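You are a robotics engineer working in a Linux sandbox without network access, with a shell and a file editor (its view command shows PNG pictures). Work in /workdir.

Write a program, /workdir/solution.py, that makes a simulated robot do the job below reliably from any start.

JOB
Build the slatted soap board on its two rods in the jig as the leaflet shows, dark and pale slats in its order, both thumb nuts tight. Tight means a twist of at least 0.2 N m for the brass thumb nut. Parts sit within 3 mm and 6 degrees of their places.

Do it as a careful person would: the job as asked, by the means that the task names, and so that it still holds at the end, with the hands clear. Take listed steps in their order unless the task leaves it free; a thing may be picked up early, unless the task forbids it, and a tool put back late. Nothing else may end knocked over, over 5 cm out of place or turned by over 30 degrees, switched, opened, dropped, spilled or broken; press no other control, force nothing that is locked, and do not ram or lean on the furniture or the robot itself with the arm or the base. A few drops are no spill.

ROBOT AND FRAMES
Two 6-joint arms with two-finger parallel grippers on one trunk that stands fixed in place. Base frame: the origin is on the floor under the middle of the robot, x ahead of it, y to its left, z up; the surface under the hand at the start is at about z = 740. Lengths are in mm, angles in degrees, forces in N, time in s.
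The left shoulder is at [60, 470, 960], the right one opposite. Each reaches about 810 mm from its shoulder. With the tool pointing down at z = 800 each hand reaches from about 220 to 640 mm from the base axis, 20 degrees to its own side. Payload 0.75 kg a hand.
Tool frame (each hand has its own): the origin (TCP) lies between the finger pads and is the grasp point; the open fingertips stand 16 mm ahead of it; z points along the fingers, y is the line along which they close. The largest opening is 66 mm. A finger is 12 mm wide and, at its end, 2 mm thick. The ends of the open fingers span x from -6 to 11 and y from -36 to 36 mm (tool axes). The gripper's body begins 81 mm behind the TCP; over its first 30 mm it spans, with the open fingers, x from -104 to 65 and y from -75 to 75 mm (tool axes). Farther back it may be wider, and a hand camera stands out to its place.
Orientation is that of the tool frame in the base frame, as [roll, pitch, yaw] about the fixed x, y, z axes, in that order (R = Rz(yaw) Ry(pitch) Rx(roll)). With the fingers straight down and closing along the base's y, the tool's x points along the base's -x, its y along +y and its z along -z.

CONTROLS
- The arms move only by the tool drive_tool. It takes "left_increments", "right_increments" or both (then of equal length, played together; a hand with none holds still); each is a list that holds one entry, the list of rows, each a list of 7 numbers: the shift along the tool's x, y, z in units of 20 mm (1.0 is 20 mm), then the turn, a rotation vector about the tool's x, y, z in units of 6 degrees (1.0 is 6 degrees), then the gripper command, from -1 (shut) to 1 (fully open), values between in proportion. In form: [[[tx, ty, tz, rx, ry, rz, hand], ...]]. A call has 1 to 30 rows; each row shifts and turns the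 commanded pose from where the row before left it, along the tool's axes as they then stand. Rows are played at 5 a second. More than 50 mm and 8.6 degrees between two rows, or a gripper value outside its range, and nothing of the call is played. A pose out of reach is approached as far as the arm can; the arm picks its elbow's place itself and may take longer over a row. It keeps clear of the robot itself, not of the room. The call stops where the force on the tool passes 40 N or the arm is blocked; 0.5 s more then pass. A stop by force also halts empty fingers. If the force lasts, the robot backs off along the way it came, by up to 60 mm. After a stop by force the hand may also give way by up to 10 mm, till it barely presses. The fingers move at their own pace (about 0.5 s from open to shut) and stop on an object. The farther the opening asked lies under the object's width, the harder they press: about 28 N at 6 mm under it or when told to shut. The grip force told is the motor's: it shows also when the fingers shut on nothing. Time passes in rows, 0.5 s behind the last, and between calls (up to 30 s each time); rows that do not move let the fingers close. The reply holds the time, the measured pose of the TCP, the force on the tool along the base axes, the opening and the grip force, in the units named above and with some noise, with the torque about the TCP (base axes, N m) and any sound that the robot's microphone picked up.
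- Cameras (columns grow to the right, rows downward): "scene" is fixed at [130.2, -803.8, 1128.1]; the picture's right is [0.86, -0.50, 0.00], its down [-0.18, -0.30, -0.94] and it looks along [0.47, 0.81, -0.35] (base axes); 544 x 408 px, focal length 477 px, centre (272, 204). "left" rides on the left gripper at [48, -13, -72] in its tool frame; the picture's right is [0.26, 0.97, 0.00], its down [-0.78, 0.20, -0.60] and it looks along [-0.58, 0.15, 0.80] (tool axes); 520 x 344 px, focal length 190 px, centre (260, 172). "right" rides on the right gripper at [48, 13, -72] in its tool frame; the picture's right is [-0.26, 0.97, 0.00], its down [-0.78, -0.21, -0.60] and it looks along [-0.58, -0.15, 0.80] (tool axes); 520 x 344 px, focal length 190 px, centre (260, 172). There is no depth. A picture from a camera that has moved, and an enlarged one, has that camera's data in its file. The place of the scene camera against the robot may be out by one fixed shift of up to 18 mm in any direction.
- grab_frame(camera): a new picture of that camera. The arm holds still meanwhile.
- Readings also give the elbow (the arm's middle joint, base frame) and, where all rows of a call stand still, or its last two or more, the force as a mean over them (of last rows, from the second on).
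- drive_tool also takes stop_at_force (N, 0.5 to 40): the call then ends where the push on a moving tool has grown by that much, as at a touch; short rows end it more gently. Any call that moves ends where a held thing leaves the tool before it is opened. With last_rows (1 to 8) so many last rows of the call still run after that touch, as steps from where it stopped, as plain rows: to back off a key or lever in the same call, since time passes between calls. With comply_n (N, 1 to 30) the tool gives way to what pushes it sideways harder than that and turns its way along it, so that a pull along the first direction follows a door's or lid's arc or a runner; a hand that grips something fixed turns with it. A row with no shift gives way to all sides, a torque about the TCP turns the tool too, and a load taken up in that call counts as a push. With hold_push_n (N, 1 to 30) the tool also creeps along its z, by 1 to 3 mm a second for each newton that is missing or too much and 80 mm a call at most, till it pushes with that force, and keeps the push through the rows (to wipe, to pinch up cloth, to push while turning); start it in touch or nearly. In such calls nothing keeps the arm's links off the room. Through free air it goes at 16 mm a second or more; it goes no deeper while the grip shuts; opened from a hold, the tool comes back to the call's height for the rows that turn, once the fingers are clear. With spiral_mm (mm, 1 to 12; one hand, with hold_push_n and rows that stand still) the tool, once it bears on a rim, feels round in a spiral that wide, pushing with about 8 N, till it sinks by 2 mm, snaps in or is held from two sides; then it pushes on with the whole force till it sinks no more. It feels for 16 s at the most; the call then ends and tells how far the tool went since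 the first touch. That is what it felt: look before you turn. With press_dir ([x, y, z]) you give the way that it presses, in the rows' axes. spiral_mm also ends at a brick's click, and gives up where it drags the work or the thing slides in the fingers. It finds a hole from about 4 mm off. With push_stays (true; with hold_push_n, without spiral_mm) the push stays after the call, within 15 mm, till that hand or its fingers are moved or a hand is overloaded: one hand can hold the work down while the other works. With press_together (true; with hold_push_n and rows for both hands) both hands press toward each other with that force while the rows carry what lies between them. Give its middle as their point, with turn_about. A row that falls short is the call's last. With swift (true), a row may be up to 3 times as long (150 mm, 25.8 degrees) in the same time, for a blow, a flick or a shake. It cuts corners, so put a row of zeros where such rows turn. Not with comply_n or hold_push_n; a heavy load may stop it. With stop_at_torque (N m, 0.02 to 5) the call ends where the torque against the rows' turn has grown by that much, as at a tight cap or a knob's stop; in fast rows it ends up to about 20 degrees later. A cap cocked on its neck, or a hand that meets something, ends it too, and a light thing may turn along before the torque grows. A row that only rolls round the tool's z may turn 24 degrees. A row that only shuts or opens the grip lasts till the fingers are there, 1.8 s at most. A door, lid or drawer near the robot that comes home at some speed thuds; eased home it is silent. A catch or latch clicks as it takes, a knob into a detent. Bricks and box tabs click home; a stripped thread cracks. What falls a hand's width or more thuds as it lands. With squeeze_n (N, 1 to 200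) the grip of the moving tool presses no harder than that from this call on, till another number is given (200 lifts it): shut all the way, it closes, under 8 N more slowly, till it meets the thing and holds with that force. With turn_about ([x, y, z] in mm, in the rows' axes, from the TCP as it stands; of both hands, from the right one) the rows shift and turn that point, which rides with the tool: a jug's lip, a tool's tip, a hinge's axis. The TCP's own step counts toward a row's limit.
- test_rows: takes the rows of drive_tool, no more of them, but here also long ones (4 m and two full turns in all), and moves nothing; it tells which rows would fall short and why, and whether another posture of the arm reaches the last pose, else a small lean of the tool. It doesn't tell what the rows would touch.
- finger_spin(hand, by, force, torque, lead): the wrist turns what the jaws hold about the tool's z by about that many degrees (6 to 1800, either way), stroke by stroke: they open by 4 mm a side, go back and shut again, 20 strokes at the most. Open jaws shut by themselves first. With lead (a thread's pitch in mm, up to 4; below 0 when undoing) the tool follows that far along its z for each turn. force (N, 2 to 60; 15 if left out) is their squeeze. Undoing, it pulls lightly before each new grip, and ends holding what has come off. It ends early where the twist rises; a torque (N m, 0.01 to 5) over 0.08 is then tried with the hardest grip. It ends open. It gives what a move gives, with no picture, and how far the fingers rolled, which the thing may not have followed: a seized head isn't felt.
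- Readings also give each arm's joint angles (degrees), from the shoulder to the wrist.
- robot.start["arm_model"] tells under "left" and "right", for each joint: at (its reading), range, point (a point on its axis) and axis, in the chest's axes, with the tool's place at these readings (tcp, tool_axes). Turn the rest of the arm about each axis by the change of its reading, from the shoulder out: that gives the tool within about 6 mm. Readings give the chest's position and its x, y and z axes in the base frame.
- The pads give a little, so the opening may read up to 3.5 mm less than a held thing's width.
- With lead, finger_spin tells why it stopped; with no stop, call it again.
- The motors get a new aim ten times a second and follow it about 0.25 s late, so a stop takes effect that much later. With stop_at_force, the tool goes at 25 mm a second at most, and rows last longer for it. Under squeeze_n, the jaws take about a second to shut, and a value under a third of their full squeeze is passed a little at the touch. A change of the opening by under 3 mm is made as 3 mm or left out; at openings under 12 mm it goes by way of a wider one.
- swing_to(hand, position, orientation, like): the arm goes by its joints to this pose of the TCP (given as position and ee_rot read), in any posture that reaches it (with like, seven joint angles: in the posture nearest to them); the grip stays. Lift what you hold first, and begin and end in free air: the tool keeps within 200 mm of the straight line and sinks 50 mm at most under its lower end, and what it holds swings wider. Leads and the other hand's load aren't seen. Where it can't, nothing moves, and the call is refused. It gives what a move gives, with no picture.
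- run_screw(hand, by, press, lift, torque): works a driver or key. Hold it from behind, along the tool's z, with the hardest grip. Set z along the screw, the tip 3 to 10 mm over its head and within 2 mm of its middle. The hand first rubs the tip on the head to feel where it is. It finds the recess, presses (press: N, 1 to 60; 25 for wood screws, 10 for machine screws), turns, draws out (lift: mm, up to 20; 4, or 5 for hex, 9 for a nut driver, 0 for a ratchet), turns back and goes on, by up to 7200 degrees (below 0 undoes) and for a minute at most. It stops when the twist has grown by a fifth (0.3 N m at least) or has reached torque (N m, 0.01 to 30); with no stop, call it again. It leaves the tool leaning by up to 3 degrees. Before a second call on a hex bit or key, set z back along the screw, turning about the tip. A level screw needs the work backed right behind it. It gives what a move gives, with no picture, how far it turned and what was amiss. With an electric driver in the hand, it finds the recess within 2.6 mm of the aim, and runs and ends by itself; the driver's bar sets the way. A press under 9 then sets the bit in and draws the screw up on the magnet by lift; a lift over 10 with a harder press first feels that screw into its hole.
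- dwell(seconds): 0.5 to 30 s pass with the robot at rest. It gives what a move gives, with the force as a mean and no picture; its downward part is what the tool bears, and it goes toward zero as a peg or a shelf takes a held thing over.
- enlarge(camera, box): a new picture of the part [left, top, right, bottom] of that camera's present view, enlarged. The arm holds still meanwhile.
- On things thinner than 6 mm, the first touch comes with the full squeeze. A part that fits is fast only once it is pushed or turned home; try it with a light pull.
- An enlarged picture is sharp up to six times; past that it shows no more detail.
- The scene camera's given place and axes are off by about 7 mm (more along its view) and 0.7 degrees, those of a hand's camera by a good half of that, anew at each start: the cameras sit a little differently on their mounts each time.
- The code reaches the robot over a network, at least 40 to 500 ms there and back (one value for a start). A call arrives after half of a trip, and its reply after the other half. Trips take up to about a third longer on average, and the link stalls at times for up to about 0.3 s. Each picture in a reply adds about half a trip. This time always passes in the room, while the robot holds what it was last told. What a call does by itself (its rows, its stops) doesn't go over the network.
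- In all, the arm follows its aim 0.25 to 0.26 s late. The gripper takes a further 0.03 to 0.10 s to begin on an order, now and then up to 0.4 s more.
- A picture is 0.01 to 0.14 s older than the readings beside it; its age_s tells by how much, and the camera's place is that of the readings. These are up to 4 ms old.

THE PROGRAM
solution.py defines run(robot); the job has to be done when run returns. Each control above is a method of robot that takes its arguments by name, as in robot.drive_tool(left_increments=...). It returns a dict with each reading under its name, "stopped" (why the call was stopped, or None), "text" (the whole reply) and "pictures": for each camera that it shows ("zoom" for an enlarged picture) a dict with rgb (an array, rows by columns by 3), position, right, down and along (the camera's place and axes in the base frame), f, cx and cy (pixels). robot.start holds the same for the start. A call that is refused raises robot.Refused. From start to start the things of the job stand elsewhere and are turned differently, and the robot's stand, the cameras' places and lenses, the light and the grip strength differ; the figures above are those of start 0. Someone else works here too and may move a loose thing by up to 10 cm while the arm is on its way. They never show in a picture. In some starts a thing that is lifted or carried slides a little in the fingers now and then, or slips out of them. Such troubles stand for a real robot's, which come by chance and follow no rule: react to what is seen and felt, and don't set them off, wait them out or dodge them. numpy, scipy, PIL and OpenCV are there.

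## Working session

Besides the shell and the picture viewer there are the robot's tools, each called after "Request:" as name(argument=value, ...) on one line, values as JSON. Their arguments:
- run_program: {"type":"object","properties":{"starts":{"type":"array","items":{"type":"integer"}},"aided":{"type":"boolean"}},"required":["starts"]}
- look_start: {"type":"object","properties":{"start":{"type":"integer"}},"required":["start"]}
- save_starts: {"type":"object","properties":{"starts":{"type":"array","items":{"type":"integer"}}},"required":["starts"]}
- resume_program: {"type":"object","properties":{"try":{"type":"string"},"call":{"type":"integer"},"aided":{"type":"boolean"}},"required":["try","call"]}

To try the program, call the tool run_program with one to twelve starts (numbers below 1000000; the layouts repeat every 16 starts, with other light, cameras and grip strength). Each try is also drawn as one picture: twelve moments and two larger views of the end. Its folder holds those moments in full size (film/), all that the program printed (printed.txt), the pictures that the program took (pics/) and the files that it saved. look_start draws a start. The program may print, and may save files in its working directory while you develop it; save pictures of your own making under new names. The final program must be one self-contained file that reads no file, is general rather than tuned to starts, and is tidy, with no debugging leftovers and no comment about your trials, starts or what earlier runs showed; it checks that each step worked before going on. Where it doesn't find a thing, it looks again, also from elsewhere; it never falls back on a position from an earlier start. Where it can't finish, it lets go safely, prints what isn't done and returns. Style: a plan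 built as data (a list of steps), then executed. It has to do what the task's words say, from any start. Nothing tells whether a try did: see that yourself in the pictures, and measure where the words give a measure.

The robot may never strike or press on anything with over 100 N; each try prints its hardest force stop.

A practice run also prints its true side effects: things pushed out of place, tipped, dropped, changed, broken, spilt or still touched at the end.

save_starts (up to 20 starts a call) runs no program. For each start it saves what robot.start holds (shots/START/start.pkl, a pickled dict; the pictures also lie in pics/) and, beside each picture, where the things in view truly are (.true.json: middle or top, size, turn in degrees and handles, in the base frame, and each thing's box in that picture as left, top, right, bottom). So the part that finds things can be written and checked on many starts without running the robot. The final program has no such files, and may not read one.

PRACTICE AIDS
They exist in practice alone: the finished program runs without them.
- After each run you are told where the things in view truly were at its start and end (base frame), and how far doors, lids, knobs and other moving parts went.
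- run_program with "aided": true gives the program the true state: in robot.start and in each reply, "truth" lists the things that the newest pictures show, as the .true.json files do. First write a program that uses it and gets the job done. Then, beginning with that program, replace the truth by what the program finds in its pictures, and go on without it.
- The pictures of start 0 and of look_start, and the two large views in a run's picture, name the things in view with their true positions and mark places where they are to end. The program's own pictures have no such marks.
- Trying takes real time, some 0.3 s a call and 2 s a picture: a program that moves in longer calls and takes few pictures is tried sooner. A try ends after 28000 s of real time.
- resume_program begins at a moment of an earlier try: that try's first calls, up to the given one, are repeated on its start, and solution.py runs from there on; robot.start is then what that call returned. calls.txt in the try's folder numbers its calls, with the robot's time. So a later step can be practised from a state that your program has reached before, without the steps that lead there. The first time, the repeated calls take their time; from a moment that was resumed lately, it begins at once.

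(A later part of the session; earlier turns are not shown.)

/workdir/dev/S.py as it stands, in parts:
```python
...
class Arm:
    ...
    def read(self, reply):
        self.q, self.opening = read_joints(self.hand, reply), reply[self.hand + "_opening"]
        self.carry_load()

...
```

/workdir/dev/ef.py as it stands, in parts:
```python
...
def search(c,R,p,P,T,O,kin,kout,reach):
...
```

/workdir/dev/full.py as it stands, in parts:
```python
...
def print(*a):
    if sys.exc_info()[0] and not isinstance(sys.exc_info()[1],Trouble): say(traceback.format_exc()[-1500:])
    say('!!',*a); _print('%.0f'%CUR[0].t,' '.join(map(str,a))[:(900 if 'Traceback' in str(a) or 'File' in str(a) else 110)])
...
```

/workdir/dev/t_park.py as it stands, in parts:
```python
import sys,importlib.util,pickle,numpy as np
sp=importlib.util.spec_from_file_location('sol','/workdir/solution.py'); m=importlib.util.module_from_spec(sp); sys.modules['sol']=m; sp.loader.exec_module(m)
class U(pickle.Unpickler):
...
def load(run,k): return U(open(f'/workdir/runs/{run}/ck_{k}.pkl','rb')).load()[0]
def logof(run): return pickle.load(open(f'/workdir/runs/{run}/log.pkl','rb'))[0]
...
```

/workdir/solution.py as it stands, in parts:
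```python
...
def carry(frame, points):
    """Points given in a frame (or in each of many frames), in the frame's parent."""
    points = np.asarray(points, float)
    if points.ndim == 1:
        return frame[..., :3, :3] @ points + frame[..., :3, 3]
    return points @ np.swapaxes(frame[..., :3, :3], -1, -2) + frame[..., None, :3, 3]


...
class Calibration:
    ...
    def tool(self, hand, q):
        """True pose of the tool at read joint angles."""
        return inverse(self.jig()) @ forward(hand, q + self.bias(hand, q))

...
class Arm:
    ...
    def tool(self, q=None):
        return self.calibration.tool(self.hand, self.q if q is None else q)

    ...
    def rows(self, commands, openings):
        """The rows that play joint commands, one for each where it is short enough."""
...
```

View /workdir/runs/028_start3009/film.png

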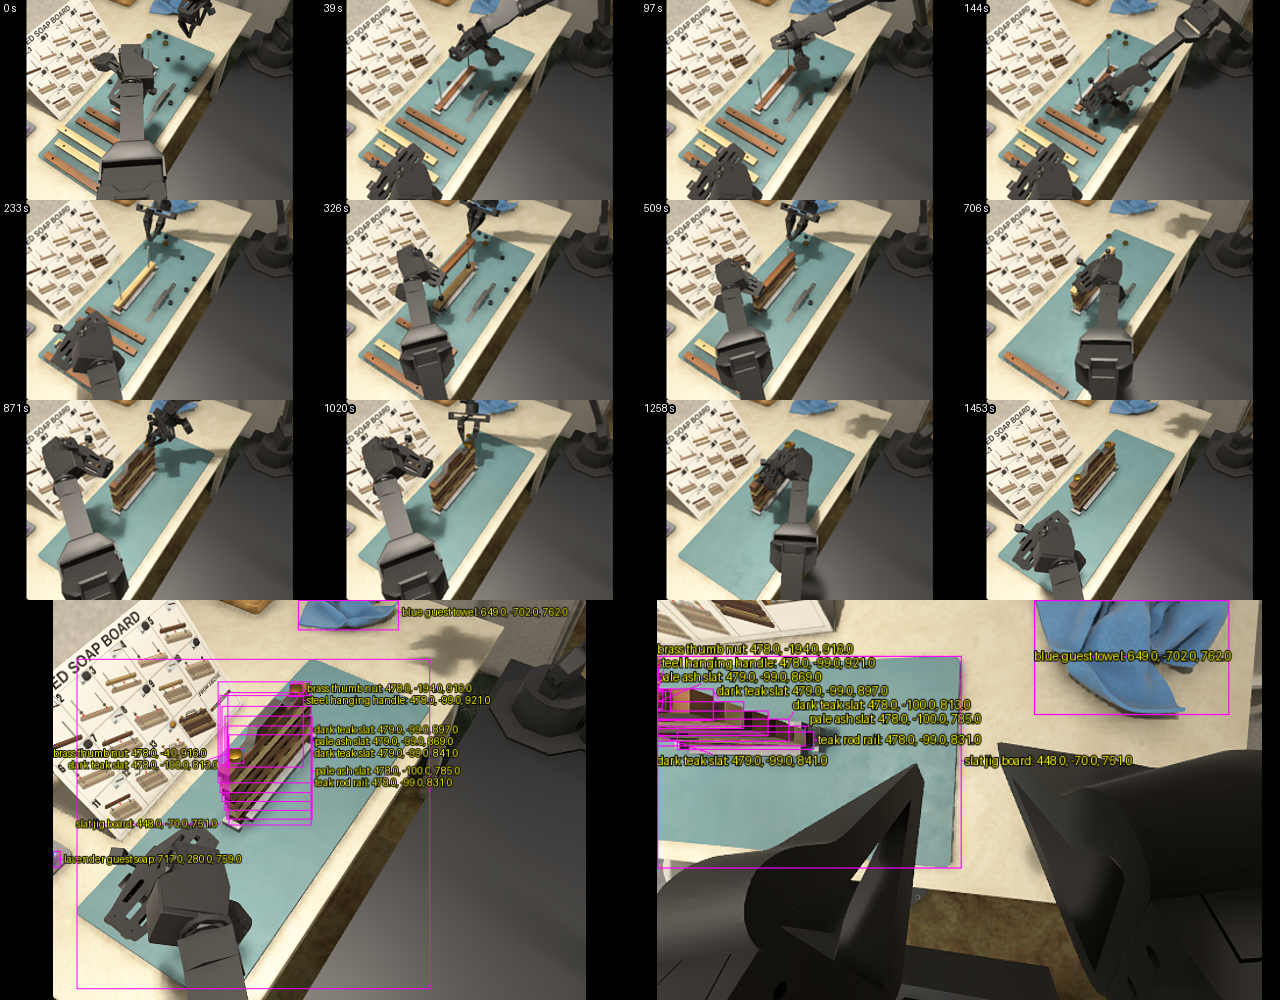

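```bash
cd /workdir; for r in 027_start2011 027_start2013 027_start2015 025_start1016 025_start1017 022_start1010 022_start1012; do echo == $r; python3 - $r <<'E'
import sys,re
L=open(f'/workdir/runs/{sys.argv[1]}/log.txt').read().split('\n')
cur=None
for l in L:
    if 'strokes' in l: print('\n ',l.split(None,2)[2],end=' | ')
    elif 'rests nut' in l: print(' R',l.split('True')[-1].strip(),end=' ')
    elif 'twist' in l and 'open' in l:
        m=re.search(r'open ([\d.]+) off \[(.*)\]',l); v=m.group(2).split(); print('%s/%s'%(m.group(1),v[2]),end=' ')
print()
E
done; tail -75 runs/028_start3014/calls.txt | tr '\n' ';'; ls runs/028_start3014/pics | sort -n | tail -24 | grep png | tr '\n' ' '
```

```text
== 027_start2011
24.7/0.4  R 0.88 [[0.5, -0.1, -0.5]] 
  strokes right 60 tilt 38 |  R 0.77 [[0.3, -0.2, -0.8]] 38.8/1.7 25.0/-2.4 25.0/-1.6 25.0/-1.5 25.0/-1.9 24.8/-1.4 24.8/-1.6 24.8/-2.8 24.7/-1.8 24.7/-1.6 24.7/-1.5 24.6/-1.6 24.6/-1.9 24.6/-1.9 24.5/-2. 24.6/-2.2 24.6/-1.9 24.6/-1.7 24.5/-1.6 24.6/-2.3 24.6/-1.2 24.6/-1.7 24.5/-2. 24.6/-1.3 24.6/-1.8 24.6/-1.7 24.6/-2.3 24.6/-1.4 24.7/-1.2 24.6/-2. 24.6/-1.6 24.6/-1.9 24.6/-1.1  R 0.80 [[-0.2, -1.0, -0.9]] 25.0/0.6  R 0.81 [[-0.3, 0.2, -0.3]] 
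  strokes left 60 tilt 38 |  R 0.75 [[-0.3, -0.4, -0.1]] 38.9/0.6 24.6/-1. 24.6/-0.5 24.6/-0.7 24.6/-0.2 24.6/-0.4 24.6/-0.8 24.7/-0.6 24.7/-0.4 24.7/-0.2 24.7/-0.2 24.7/-0.9 24.7/-0.2 24.7/-1.5 24.7/-0.3 24.7/-0.1 24.7/0.3 24.7/-0.9 24.7/-0.6 24.7/-0.6 24.7/-0.9 24.8/-0.6 24.8/-0. 24.8/-0.6 24.8/-1.2 24.8/-1. 24.8/-1.4 24.8/-0.6 24.8/-1.1 24.8/-0.8 24.8/-0.6 24.6/-0.4 24.8/-0.2  R 0.80 [[0.2, 0.8, -0.7]] 
  strokes right 60 tilt 38 |  R 0.79 [[-0.5, -0.3, -1.3]] 39.0/1.7 24.6/-0.7 24.6/-0.5 24.6/0.  R 0.89 [[-0.3, -0.2, -0.8]] 
== 027_start2013
24.6/2.4  R 0.92 [[0.0, 0.1, -0.4]] 
  strokes right 60 tilt 34 |  R 0.79 [[1.0, -0.1, 1.9]] 38.6/2. 24.6/-1.3 24.6/-1.6 24.6/-0.8 24.6/-1. 24.6/-1.5 24.6/-1.2 24.6/-1.9 24.6/-2.3 24.6/-1.4 24.8/-1.4 24.8/-1.4 24.8/-1.3 24.8/-1.5 24.8/-1.6 25.1/-1.2 25.1/-1.3 25.1/-1.4 25.1/-1.5 25.1/-2.1 25.1/-1.6 25.1/-1.6 25.1/-1.5 24.8/-1.1 24.8/-1.5 24.8/-1.2 24.8/-2. 24.8/-1.5 24.8/-1.4 24.8/-1.5 24.8/-1.4 24.6/-0.8 24.8/-0.7  R 0.92 [[-0.2, -0.8, -1.1]] 24.8/1.6  R 0.86 [[-0.5, 0.6, -0.5]] 
  strokes left 60 tilt 42 |  R 0.88 [[-0.4, 0.6, -0.5]] 38.9/-0.8 24.6/-1.4 24.6/-1.3 24.6/-1.2 24.6/-1.9 24.6/-1.7 24.6/-1.7 24.6/-1.8 24.6/-1.6 24.6/-1.5 24.6/-1.4 24.6/-1.3 24.6/-1.6 24.6/-1. 24.6/-1.2 24.6/-1.3 24.6/-1.8 24.6/-1.5 24.6/-1.9 24.6/-1.7 24.6/-1.1 24.6/-2.1 24.6/-1.5 24.6/-1.2 24.6/-1.5 24.6/-1.7 24.6/-1.6 24.6/-1.4 24.6/-1.8 24.6/-1.5 24.6/-1.5 24.6/-0.9  R 0.83 [[0.3, 0.1, -1.1]] 
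  strokes right 60 tilt 34 |  R 0.76 [[0.4, -0.8, 1.7]] 38.6/0.8 24.8/-0.3 24.8/-0.5 24.8/-0.6  R 0.88 [[-0.5, -0.6, -1.1]] 
== 027_start2015
24.7/2.3  R 0.96 [[0.1, -0.4, -0.1]] 
  strokes right 60 tilt 38 |  R 0.74 [[0.9, -0.9, 1.1]] 38.8/0.5 24.8/-0.4 24.8/-0.3 24.8/-0.4 24.7/-0.7 24.7/-0.6 24.7/0.1 24.7/-0.1 24.7/-0.4 24.7/-0.2 24.7/-0.5 24.7/-0. 24.7/-0.4 24.5/-0.4 24.7/-0.6 24.5/-0.2 24.7/-0.7 24.7/0.4 24.7/-0.1 24.7/-0.5 24.7/-0.2 24.7/-0.3 24.7/-0.2 24.7/-0.1 24.7/-0.6 24.7/-0.1 24.7/-0.4 24.7/-0.5 24.7/-0.4 24.7/-0.2 24.7/-0.4 24.7/-0.1 24.7/-0.2  R 0.81 [[-0.6, -0.5, -0.8]] 24.7/0.8  R 0.86 [[0.1, -0.1, -0.5]] 
  strokes left 50 tilt 42 |  R 0.80 [[0.2, -0.4, -0.3]] 38.8/4.5 24.8/-2.2 24.7/-1.9 24.8/-2.1 24.7/-2. 24.7/-2. 24.8/-2.1 24.7/-2.6 24.8/-2. 24.8/-1.9 24.7/-2. 24.8/-1.4 24.5/-1.8 24.8/-2.1 24.8/-2.3 24.5/-1.9 24.8/-2.4 24.7/-2.1 24.8/-1.6 24.8/-2.1 24.7/-2.2 24.8/-1.7 24.7/-2.1 24.8/-2.1 24.8/-1.1 24.7/-1.8 24.8/-1.8 24.7/-1.7 24.7/-1.6 24.8/-1.7 24.7/-1.6 24.8/-1.3 24.8/-1.2 24.7/-1.1 24.8/-0.9 24.5/-0.9 24.8/-0.7 24.7/-0.6 24.7/-0.6 25.0/-0.4  R 0.78 [[0.4, 0.1, -1.0]] 
  strokes right 70 tilt 30 |  R 0.91 [[0.4, -0.7, 0.7]] 38.8/0.7 24.8/-0.4 24.7/-0.4 24.5/-0.5  R 0.73 [[-1.2, -0.1, -0.0]] 
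== 025_start1016
24.8/2.6  R 0.92 [[-0.3, -0.1, -0.7]] 
  strokes right 60 tilt 42 |  R 0.80 [[-0.2, -0.1, -1.0]] 38.9/-2.4 24.5/0.6 24.5/0.4 24.5/0.4 24.5/0.8 24.5/0.7 24.5/0.7 24.5/0.3 24.5/0.4 24.5/-0.3 24.5/0.9 24.5/1. 24.5/0.5 24.5/1.1 24.5/0.6 24.5/-0.3 24.5/0.2 24.5/0.4 24.5/0.5 24.5/0.7 24.5/1. 24.5/0.7 24.5/0.8 24.5/-0.1 24.5/0.5 24.5/0.4 24.5/0.7 24.5/0.2 24.5/0.6 24.5/0.5 24.5/0.3 24.8/-0. 24.8/0.1  R 0.78 [[-0.1, -1.0, -0.7]] 24.8/0.8  R 0.81 [[0.5, -0.1, -0.7]] 
  strokes left 30 tilt 50 |  R 0.80 [[-0.1, 0.4, -0.6]] 38.9/-0.1 24.8/2.4 24.8/3.3 24.8/2.9 24.8/2.9 24.8/3. 24.8/3. 24.8/2.5 24.8/2.7 24.8/3.2 24.8/2. 24.8/2.2 24.8/2.5 24.5/2.9 24.5/2.5 24.5/2.6 24.5/3.4 24.5/2.6 24.5/3.6 24.5/2.6 24.5/2.5 24.5/2.9 24.5/2.6 24.5/3.5 24.5/2.4 24.5/2. 24.5/2. 24.5/2.2 24.5/2.5 24.5/3.4 24.5/2.3 24.5/3.1 24.5/2.6 24.5/3.1 24.5/2.6 24.5/3.1 24.5/3. 24.5/2.6 24.5/3. 24.5/2.7 24.5/3.3 24.5/3.1 24.5/3. 24.5/2.5 24.5/2.8 24.5/2.2 24.5/3. 24.5/2.9 24.5/1.8 24.5/2.7 24.5/2.9 24.5/2. 24.5/3.4 24.5/3. 24.5/2.2 24.5/2.1 24.5/2.9 24.5/2.6 24.5/2.7 24.5/2.1 24.5/3. 24.5/2.8  R 0.83 [[-0.0, 1.2, -1.2]] 
  strokes right 60 tilt 42 |  R 0.76 [[-0.4, -0.1, -0.8]] 38.9/-1.8 24.8/1.2 24.8/1.1 24.8/1.1  R 0.79 [[-0.5, 0.3, -0.9]] 
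== 025_start1017
25.0/0.7  R 0.86 [[0.6, 0.2, -0.5]] 
  strokes right 60 tilt 38 |  R 0.86 [[0.8, -0.2, 0.5]] 39.0/1.9 25.1/-0.6 25.1/-1.8 25.1/-0.8 25.0/-1. 25.0/-1.3 25.0/-1.4 25.0/-0.9 25.0/-1.5 25.0/-1.1 25.0/-1.1 25.0/-0.6 25.0/-0.8 25.0/-1.3 25.0/-0.8 25.0/-1.3 25.0/-1.2 25.0/-1.4 25.0/-1.3 25.0/-0.8 25.0/-1.1 25.0/-1.4 25.0/-1.2 25.0/-1.4 25.0/-1. 25.0/-1.2 25.0/-0.9 25.0/-1.5 25.0/-0.6 25.0/-0.9 24.7/-0.6 25.0/-0.4 25.1/0.1  R 0.80 [[-0.4, -0.6, -0.8]] 25.0/0.5  R 0.79 [[0.3, -0.1, -0.5]] 
  strokes left 60 tilt 42 |  R 0.90 [[0.9, 0.0, -0.6]] 39.0/-2.1 24.7/-0.6 24.7/-0.5 24.7/-0.5 24.7/-0.4 24.7/-0.5 24.7/-0.5 24.7/-0.4 24.7/-0.6 24.7/-0.2 24.7/-0.5 24.7/-1. 24.7/-0.3 24.7/-0.4 24.7/-0.2 24.7/-0.7 24.7/-0.5 24.7/-0.3 24.7/-0.8 24.7/-0.7 24.7/-0.6 24.7/-0.5 24.7/0.2 24.7/-0.2 24.7/-0.6 24.7/-0.4 24.7/-0. 24.7/-0.7 24.7/-0.2 24.7/-0.5 24.7/0.2 24.8/-0.5  R 0.86 [[0.6, 0.7, -1.3]] 
  strokes right 60 tilt 34 |  R 0.82 [[0.2, 0.1, 1.0]] 39.1/3.7 25.1/0.7 25.1/-0.1 25.1/-0.1  R 0.91 [[-0.5, -0.1, -0.8]] 
== 022_start1010
24.6/2.6  R 0.92 [[-0.4, -0.3, 0.2]] 
  strokes right 60 tilt 38 |  R 0.73 [[0.4, -0.4, 0.3]] 38.6/0.4 25.0/0.5 25.0/0.4 25.0/0.1 24.6/0.3 24.6/1.6 24.6/0.3 24.6/0.3 24.6/1.4 24.6/0.7 24.6/0.7 24.6/0.3 24.6/0.7 24.6/0.8 24.6/0.3 24.6/0.8 24.6/0.7 24.6/0.9 24.6/0.8 24.6/-0. 24.6/0.1 24.6/0.2 24.6/-0.2 24.6/0.5 24.6/0.6 24.6/0.4 24.6/0.9 24.6/1. 24.6/1. 24.6/0.6 24.6/0.8 25.0/0.6  R 0.81 [[-0.7, -0.1, -0.6]] 25.0/1.1  R 0.82 [[-0.0, 0.2, -0.7]] 
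  strokes left 60 tilt 42 |  R 0.92 [[0.4, -0.2, -0.5]] 39.0/0.3 24.6/0.3 24.6/-0.3 24.6/-0.4 24.6/-0.2 24.6/-0.2 24.6/-0.3 24.6/-0.9 24.6/0.5 24.6/0. 24.6/-0.2 24.6/-0.8 24.6/-0.4 24.6/-0.2 24.6/-0.3 24.6/-0.5 24.6/-0.7 24.6/-0.8 24.6/-0.1 24.6/-0.4 24.6/-0.2 24.6/-0.6 24.6/0.5 24.6/-0.4 24.6/-0. 24.6/-0.1 24.6/-1.3 24.6/-0.3 24.6/-0.5 24.6/-0.3 24.6/0.2 25.0/0.1  R 0.86 [[-0.0, 0.8, -0.9]] 
== 022_start1012
25.0/2.  R 0.89 [[0.2, -0.1, -0.6]] 
  strokes right 80 tilt 30 |  R 0.83 [[0.8, -0.1, 0.9]] 39.0/0.5 25.0/-0.9 25.0/-0.4 24.6/-0. 25.0/-1.6 25.0/-0.8 24.6/-0.8 24.6/-0.4 25.0/-1.1 25.0/-0.7 24.6/-0.8 25.0/-1.7 25.0/-0.8 24.6/0.4 25.0/0.1 25.0/-1.2 24.6/-0.8 24.6/-1.4 25.0/-1.1 24.6/-1.6 24.6/-1. 25.0/-1.7 25.0/-1.1 24.6/-0.8  R 0.86 [[-0.3, 0.2, -0.9]] 25.0/-0.1  R 0.86 [[-0.6, -0.0, -0.7]] 
  strokes right 60 tilt 42 |  R 0.87 [[-0.4, -0.2, -0.4]] 39.0/-3.1 24.6/-0.2 24.6/-0.5 24.6/0.5 24.6/-0.7 24.6/-0.6 24.6/-0. 24.6/-0.1 24.6/-0.9 25.0/-0.1 25.0/0.4 25.0/-0.4 25.0/0.2 25.0/0.1 25.0/-0.1 25.0/0.3 25.0/0.4 25.0/-0.4 25.0/0.8 25.0/0.4 25.0/0.2 24.6/1.2 24.6/0.1 24.6/0.2 24.6/0.1 24.6/0.7 24.6/0.2 24.6/0.3 24.6/-0.2 24.6/-0.2 24.6/0.8 24.6/-0.8 25.0/-0.2  R 0.79 [[-0.2, 0.3, -0.8]] 
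821 1507.8 s drive_tool;822 1509.0 s drive_tool;823 1509.9 s drive_tool;824 1510.9 s drive_tool;825 1514.0 s drive_tool;826 1515.5 s drive_tool;827 1517.4 s drive_tool;828 1519.5 s drive_tool;829 1519.7 s grab_frame;830 1520.1 s enlarge;831 1522.2 s drive_tool;832 1524.0 s drive_tool;833 1524.9 s drive_tool;834 1526.2 s drive_tool;835 1527.3 s drive_tool;836 1528.7 s drive_tool;837 1529.6 s drive_tool;838 1530.5 s drive_tool;839 1533.7 s drive_tool;840 1535.6 s drive_tool;841 1538.7 s drive_tool;842 1541.2 s drive_tool;843 1544.4 s drive_tool;844 1546.9 s drive_tool;845 1550.0 s drive_tool;846 1552.0 s drive_tool;847 1555.1 s drive_tool;848 1557.6 s drive_tool;849 1560.7 s drive_tool;850 1563.3 s drive_tool;851 1566.4 s drive_tool;852 1567.9 s drive_tool;853 1570.1 s drive_tool;854 1573.8 s drive_tool;855 1577.6 s drive_tool;856 1577.8 s grab_frame;857 1578.2 s enlarge;858 1580.4 s drive_tool;859 1582.2 s drive_tool;860 1583.1 s drive_tool;861 1584.0 s drive_tool;862 1585.0 s drive_tool;863 1585.9 s drive_tool;864 1586.8 s drive_tool;865 1587.8 s drive_tool;866 1588.7 s drive_tool;867 1589.6 s drive_tool;868 1590.6 s drive_tool;869 1594.3 s drive_tool;870 1596.8 s drive_tool;871 1600.4 s drive_tool;872 1601.3 s drive_tool;873 1602.2 s drive_tool;874 1603.2 s drive_tool;875 1604.1 s drive_tool;876 1605.0 s drive_tool;877 1606.0 s drive_tool;878 1606.9 s drive_tool;879 1607.8 s drive_tool;880 1608.8 s drive_tool;881 1612.3 s drive_tool;882 1613.3 s drive_tool;883 1614.2 s drive_tool;884 1615.1 s drive_tool;885 1616.0 s drive_tool;886 1617.0 s drive_tool;887 1617.9 s drive_tool;888 1619.0 s drive_tool;889 1619.9 s drive_tool;890 1620.8 s drive_tool;891 1622.2 s drive_tool;892 1624.2 s drive_tool;893 1624.4 s grab_frame;894 1624.8 s enlarge;895 1628.0 s drive_tool;777_left.png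 778_zoom.png 780_left.png 781_zoom.png 879_left.png 880_zoom.png 893_left.png 894_zoom.png 921_right.png 922_zoom.png 958_right.png 959_zoom.png 
```

```bash
cd /workdir; python3 - <<'E'
import cv2,numpy as np,glob,os
ims=[]
for r in ('028_start3009','028_start3014'):
    fs=sorted(glob.glob(f'runs/{r}/pics/*.png'),key=lambda f:int(os.path.basename(f).split('_')[0]))[-12:]
    for f in fs:
        im=cv2.imread(f); im=cv2.resize(im,(520,344)); cv2.putText(im,r[9:]+' '+os.path.basename(f),(4,16),0,.6,(0,255,255),2); ims.append(im)
cv2.imwrite('dev/m.png',np.vstack([np.hstack(ims[i:i+4]) for i in range(0,24,4)]))
E
```

```text
(no output)
```

View /workdir/dev/m.png

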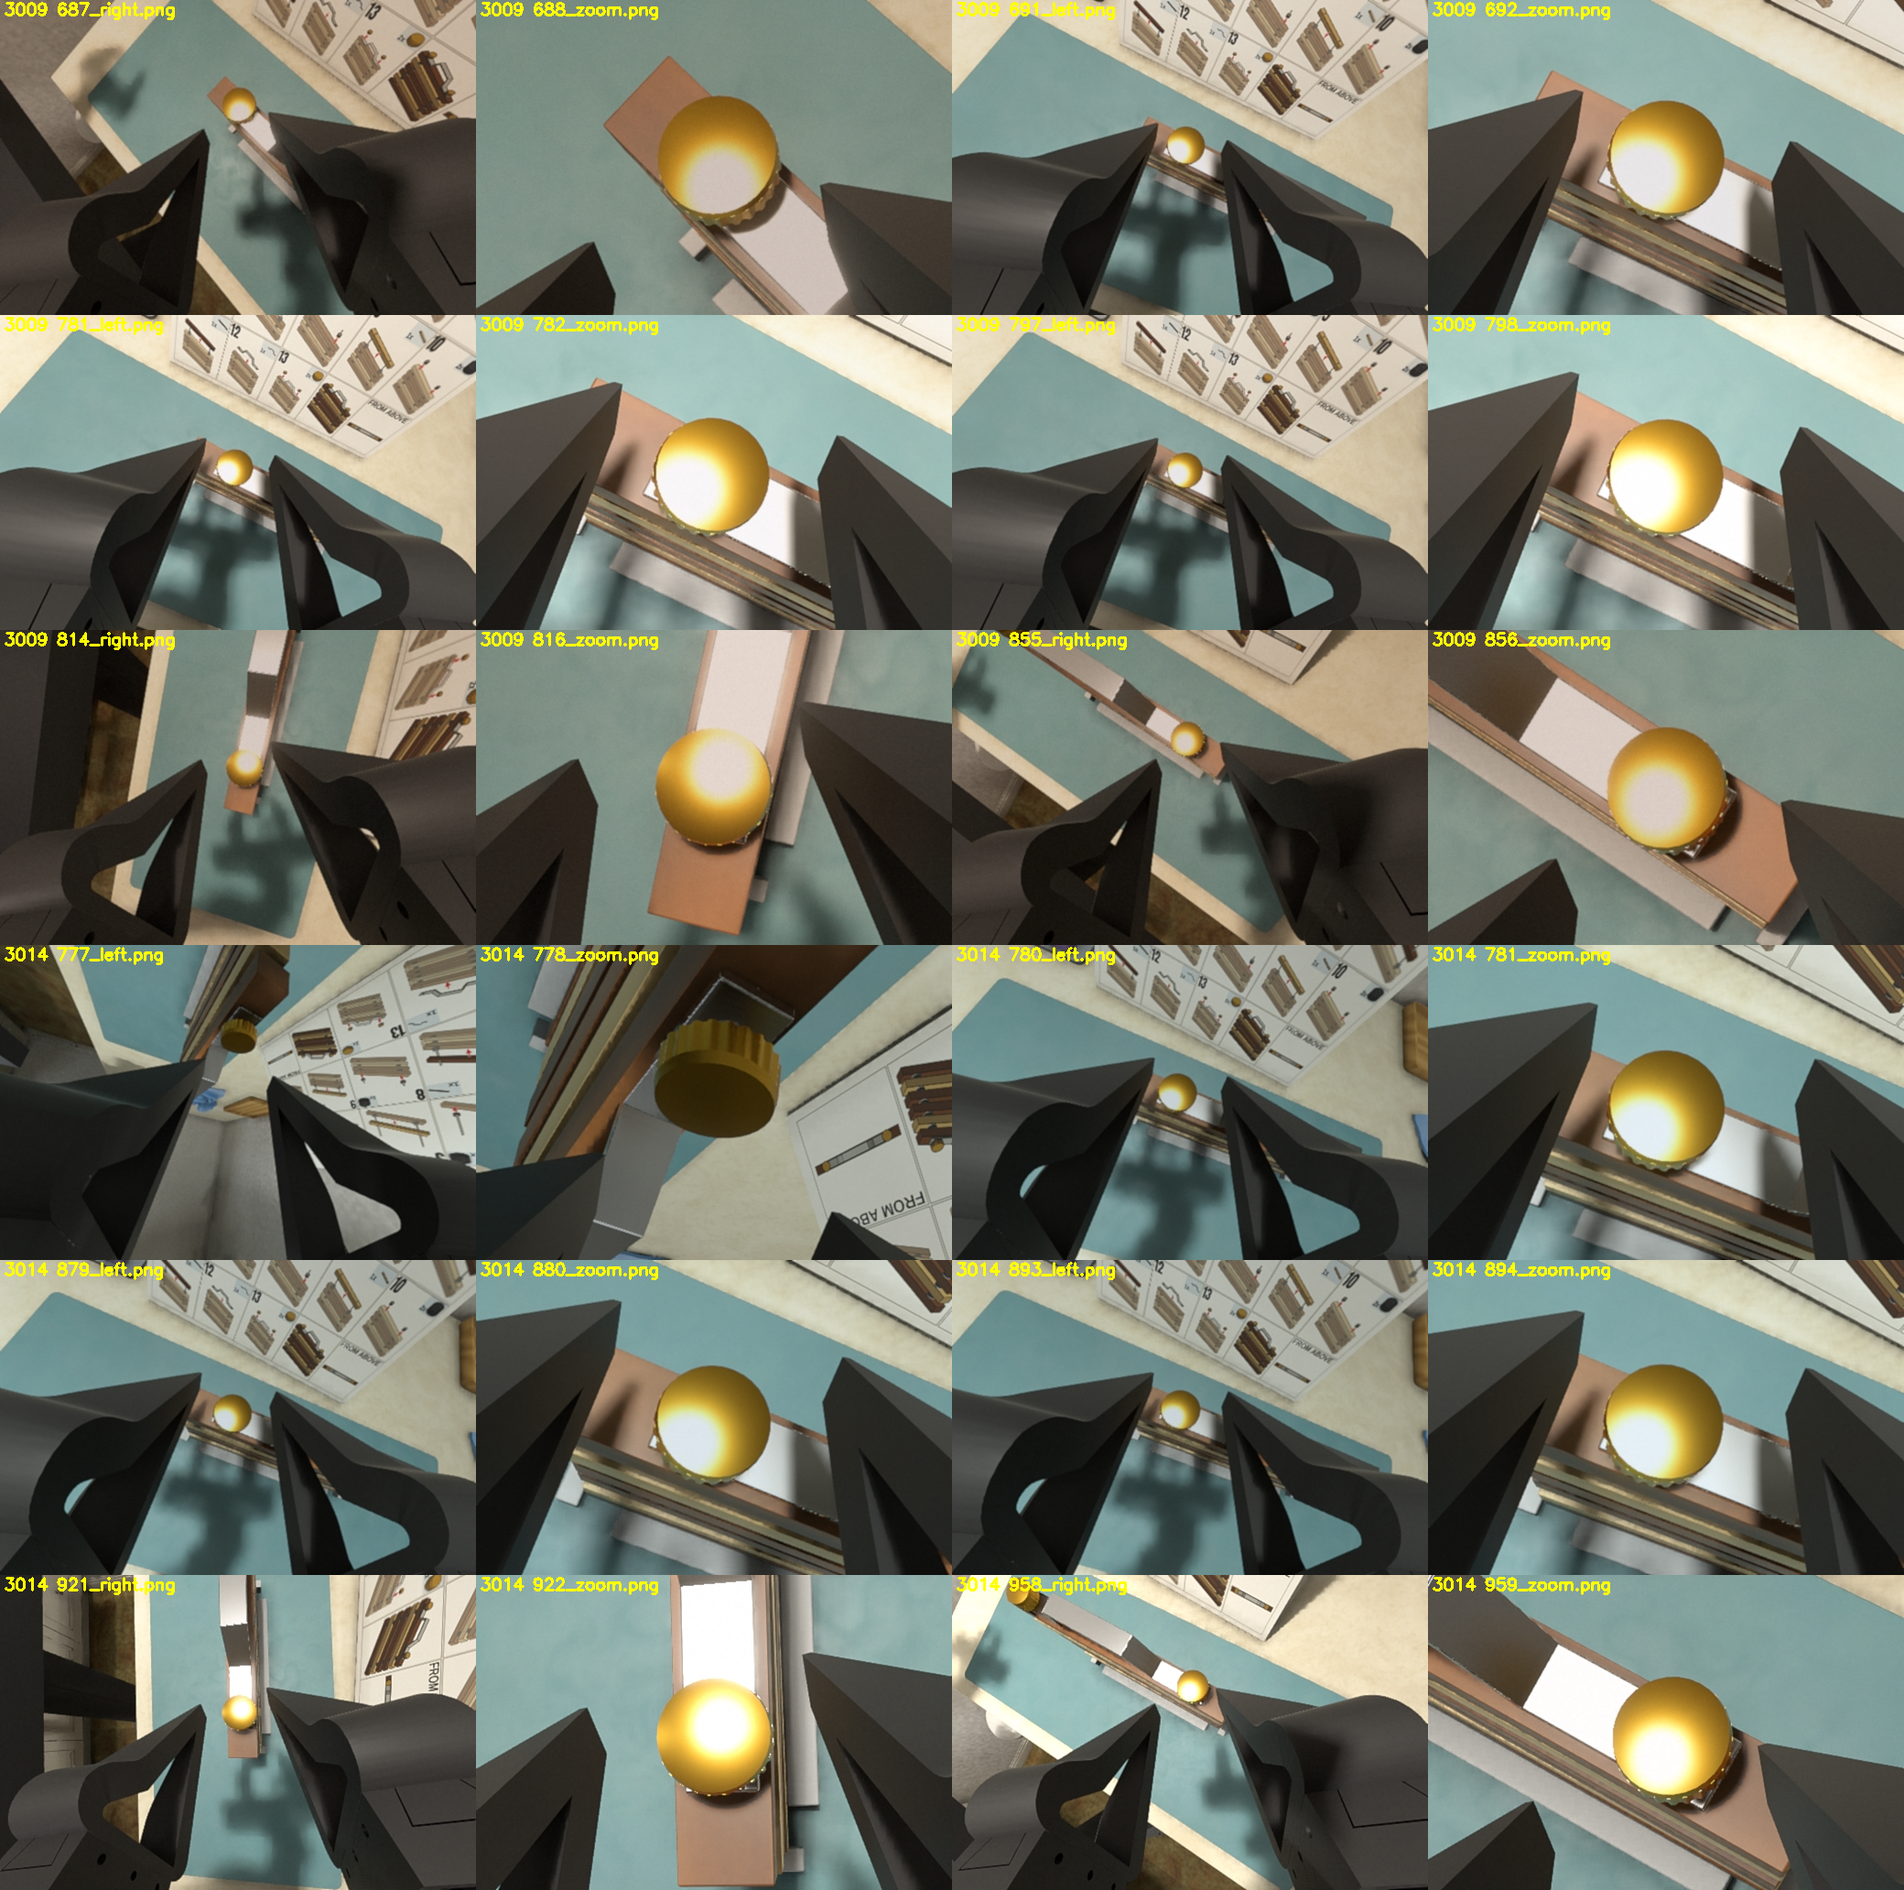

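```bash
cd /workdir/dev; cp /tmp/solution_logged_028.py /tmp/sol_l.py; sed "s#/workdir/solution.py#/tmp/sol_l.py#" t_park.py > t_old.py; cat > t_nz.py <<'E'
from t_old import *
import re
np.set_printoptions(precision=1,suppress=True,linewidth=200)
for run in ('027_start2011','027_start2013','027_start2015','025_start1016','025_start1017','022_start1010','022_start1012'):
    L=open(f'/workdir/runs/{run}/log.txt').read(); log=logof(run)
    cks={int(a):int(b) for a,b in re.findall(r'CK (\d+) call (\d+)',L)}
    for k in sorted(cks):
        if 'tight' not in re.search(r'STEP %d (.*)'%k,L).group(1) or k+1 not in cks: continue
        c=load(run,k+1); out=[]; 
        for n in range(cks[k],cks[k+1]):
            name,kw,r=log[n]
            if name!='drive_tool': continue
            h='left' if 'left_increments' in kw else 'right'; rows=kw[h+'_increments'][0]
            if rows[-1][6]==-1 and rows[0][6]>-1 and len(rows)>3:
                a=c.arms[h]; a.read(r); T=a.tool(); tips=np.array([[x,y,16] for x in(-1.1,8.4) for y in(-13,13)]); P=m.carry(T,tips)
                mid=m.carry(T,m.PINCH); out.append((P[:,2].min()-909,mid[0],abs(mid[1])-95,r[h+'_contact_force'][2],np.degrees(np.arccos(abs(T[1,1]))),P[[0,2],2].mean()-P[[1,3],2].mean()))
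        o=np.array(out)
        if len(o): print(run[9:],k,h,len(o),'low tip over handle: first',o[:3,0],'last',o[-6:,0],'xy',o[-3:,1:3].mean(0),'fz',o[:3,3].mean().round(),o[-3:,3].mean().round(),'off axis %.0f'%o[-1,4],'skew %.1f'%o[-1,5])
E
python3 t_nz.py; grep -n "grab_frame" ../runs/028_start3014/calls.txt | tail -6; sed -n 700,822p ../runs/028_start3014/calls.txt | awk '{printf "%s:%.1f ", $1, $2-p; p=$2}'; echo;  sed -n 620,720p ../runs/028_start3009/calls.txt | awk '{printf "%s:%.1f ", $1, $2-p; p=$2}'
```

```text
2011 19 right 32 low tip over handle: first [4.1 4.8 4.9] last [ 0.7  0.7 -0.3 -0.2 -0.  -0.4] xy [-2.3 -2.2] fz -0.0 0.0 off axis 70 skew 0.1
2011 21 left 32 low tip over handle: first [7.  7.3 7. ] last [3.1 2.4 2.3 2.5 2.8 2.7] xy [2.5 1.3] fz 0.0 -0.0 off axis 30 skew -0.0
2011 22 right 3 low tip over handle: first [0.5 0.8 1.2] last [0.5 0.8 1.2] xy [-2.2 -2. ] fz 0.0 0.0 off axis 70 skew 0.1
2013 19 right 32 low tip over handle: first [5.9 5.4 5.8] last [1.3 1.5 0.8 0.8 1.  0.6] xy [-1.4 -1.8] fz -0.0 -0.0 off axis 70 skew 0.1
2013 21 left 31 low tip over handle: first [6.  5.6 6. ] last [1.5 1.4 1.  1.3 0.8 0.9] xy [ 0.9 -2.1] fz 0.0 0.0 off axis 60 skew -0.0
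2013 22 right 3 low tip over handle: first [1.1 0.9 1.2] last [1.1 0.9 1.2] xy [-2.3 -3.1] fz -1.0 -1.0 off axis 70 skew 0.0
2015 19 right 32 low tip over handle: first [6.9 6.8 6.7] last [2.7 2.5 2.4 2.4 2.3 1.8] xy [-1.4 -2.2] fz 0.0 -0.0 off axis 70 skew 0.2
2015 21 left 39 low tip over handle: first [5.5 5.8 5.2] last [2.6 2.4 2.6 2.3 2.1 1.9] xy [2.3 0.9] fz 0.0 -0.0 off axis 25 skew 0.2
2015 22 right 3 low tip over handle: first [2.  2.2 2.1] last [2.  2.2 2.1] xy [ 1.6 -0.5] fz 0.0 0.0 off axis 25 skew -0.0
1016 19 right 32 low tip over handle: first [7.6 7.2 6.7] last [2.5 3.3 3.1 2.6 2.1 2. ] xy [ 0.6 -2.9] fz -0.0 -0.0 off axis 80 skew -0.0
1016 21 left 61 low tip over handle: first [10.1 10.5 10.3] last [5.8 5.6 5.5 4.8 5.5 5.4] xy [ 1.5 -0.7] fz 0.0 1.0 off axis 5 skew 0.1
1016 22 right 3 low tip over handle: first [3.8 3.7 3.5] last [3.8 3.7 3.5] xy [-0.2 -2.7] fz 1.0 1.0 off axis 80 skew -0.0
1017 19 right 32 low tip over handle: first [7.1 6.  6.3] last [1.7 2.3 2.2 2.3 1.6 2.2] xy [-0.7 -2.2] fz 0.0 0.0 off axis 70 skew 0.0
1017 21 left 31 low tip over handle: first [7.5 7.  7.3] last [3.9 2.5 3.  2.6 3.4 2.2] xy [ 1.7 -2.5] fz -0.0 -1.0 off axis 60 skew 0.0
1017 22 right 3 low tip over handle: first [2.5 1.6 1.7] last [2.5 1.6 1.7] xy [-1.1 -2.9] fz 0.0 0.0 off axis 70 skew 0.1
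1010 19 right 31 low tip over handle: first [7.6 7.6 7. ] last [4.5 4.3 3.8 3.5 3.3 3.9] xy [-0.9 -3.7] fz 1.0 -0.0 off axis 60 skew -0.1
1010 21 left 31 low tip over handle: first [7.2 6.8 6.4] last [1.6 2.6 2.2 2.  2.4 2.5] xy [ 0.9 -3.1] fz -0.0 -0.0 off axis 60 skew -0.1
1012 19 right 23 low tip over handle: first [6.6 6.8 7.1] last [2.2 1.5 2.2 1.3 1.5 1.4] xy [-1.2 -0.4] fz 0.0 -1.0 off axis 60 skew -0.0
1012 21 right 32 low tip over handle: first [7.6 6.9 7.7] last [3.6 3.2 2.6 3.4 1.6 2.6] xy [3.3 2.2] fz 0.0 0.0 off axis 30 skew 0.1
717:717 1264.0 s grab_frame
720:720 1270.4 s grab_frame
815:815 1500.4 s grab_frame
829:829 1519.7 s grab_frame
856:856 1577.8 s grab_frame
893:893 1624.4 s grab_frame
700:1239.5 701:0.3 702:0.7 703:2.1 704:1.6 705:0.9 706:4.4 707:0.2 708:0.4 709:2.6 710:1.5 711:1.6 712:1.9 713:0.2 714:2.6 715:1.4 716:1.9 717:0.2 718:0.4 719:5.8 720:0.2 721:0.4 722:2.1 723:1.7 724:1.0 725:1.1 726:1.1 727:1.2 728:1.0 729:0.9 730:3.2 731:1.9 732:3.2 733:2.5 734:3.5 735:2.7 736:3.1 737:2.2 738:3.1 739:0.9 740:1.0 741:1.1 742:1.1 743:1.0 744:0.9 745:3.2 746:1.9 747:3.1 748:2.6 749:3.1 750:2.4 751:3.1 752:1.9 753:3.2 754:1.9 755:3.1 756:2.6 757:3.1 758:2.0 759:3.2 760:2.5 761:3.1 762:2.5 763:3.2 764:1.9 765:3.1 766:2.6 767:3.1 768:2.5 769:3.2 770:1.9 771:3.2 772:1.9 773:3.1 774:2.6 775:3.1 776:2.3 777:3.2 778:2.6 779:3.1 780:2.6 781:3.1 782:1.9 783:3.2 784:2.5 785:3.3 786:2.2 787:3.3 788:2.4 789:3.2 790:2.5 791:3.2 792:2.1 793:3.1 794:2.6 795:3.1 796:2.5 797:3.2 798:2.5 799:3.2 800:2.4 801:3.1 802:2.1 803:3.1 804:1.9 805:3.1 806:2.0 807:3.1 808:2.5 809:3.1 810:2.0 811:3.1 812:1.4 813:2.0 814:2.1 815:0.3 816:0.4 817:2.1 818:1.7 819:1.0 820:1.1 821:1.1 822:1.2 
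620:1101.4 621:1.3 622:4.0 623:0.2 624:0.7 625:2.6 626:1.8 627:0.3 628:2.6 629:1.4 630:2.1 631:0.2 632:0.4 633:4.6 634:3.2 635:0.2 636:0.4 637:2.2 638:1.7 639:1.0 640:0.9 641:1.0 642:0.9 643:0.9 644:1.0 645:1.0 646:1.0 647:3.3 648:2.6 649:3.3 650:2.4 651:3.6 652:2.5 653:3.4 654:2.5 655:3.6 656:2.5 657:3.3 658:2.3 659:3.4 660:2.4 661:3.3 662:2.6 663:3.3 664:2.4 665:3.3 666:2.3 667:3.4 668:2.4 669:3.3 670:2.5 671:3.3 672:2.6 673:3.3 674:2.4 675:3.3 676:2.4 677:3.3 678:2.4 679:3.4 680:2.3 681:3.4 682:2.3 683:3.3 684:2.5 685:3.3 686:2.4 687:3.4 688:2.3 689:3.4 690:2.3 691:3.4 692:2.3 693:3.3 694:2.4 695:3.3 696:2.6 697:3.3 698:2.4 699:3.5 700:2.4 701:3.4 702:2.4 703:3.3 704:2.4 705:3.3 706:2.5 707:3.3 708:2.5 709:3.3 710:2.4 711:3.4 712:2.4 713:3.3 714:2.5 715:3.3 716:2.4 717:3.3 718:1.0 719:1.9 720:2.2 
```

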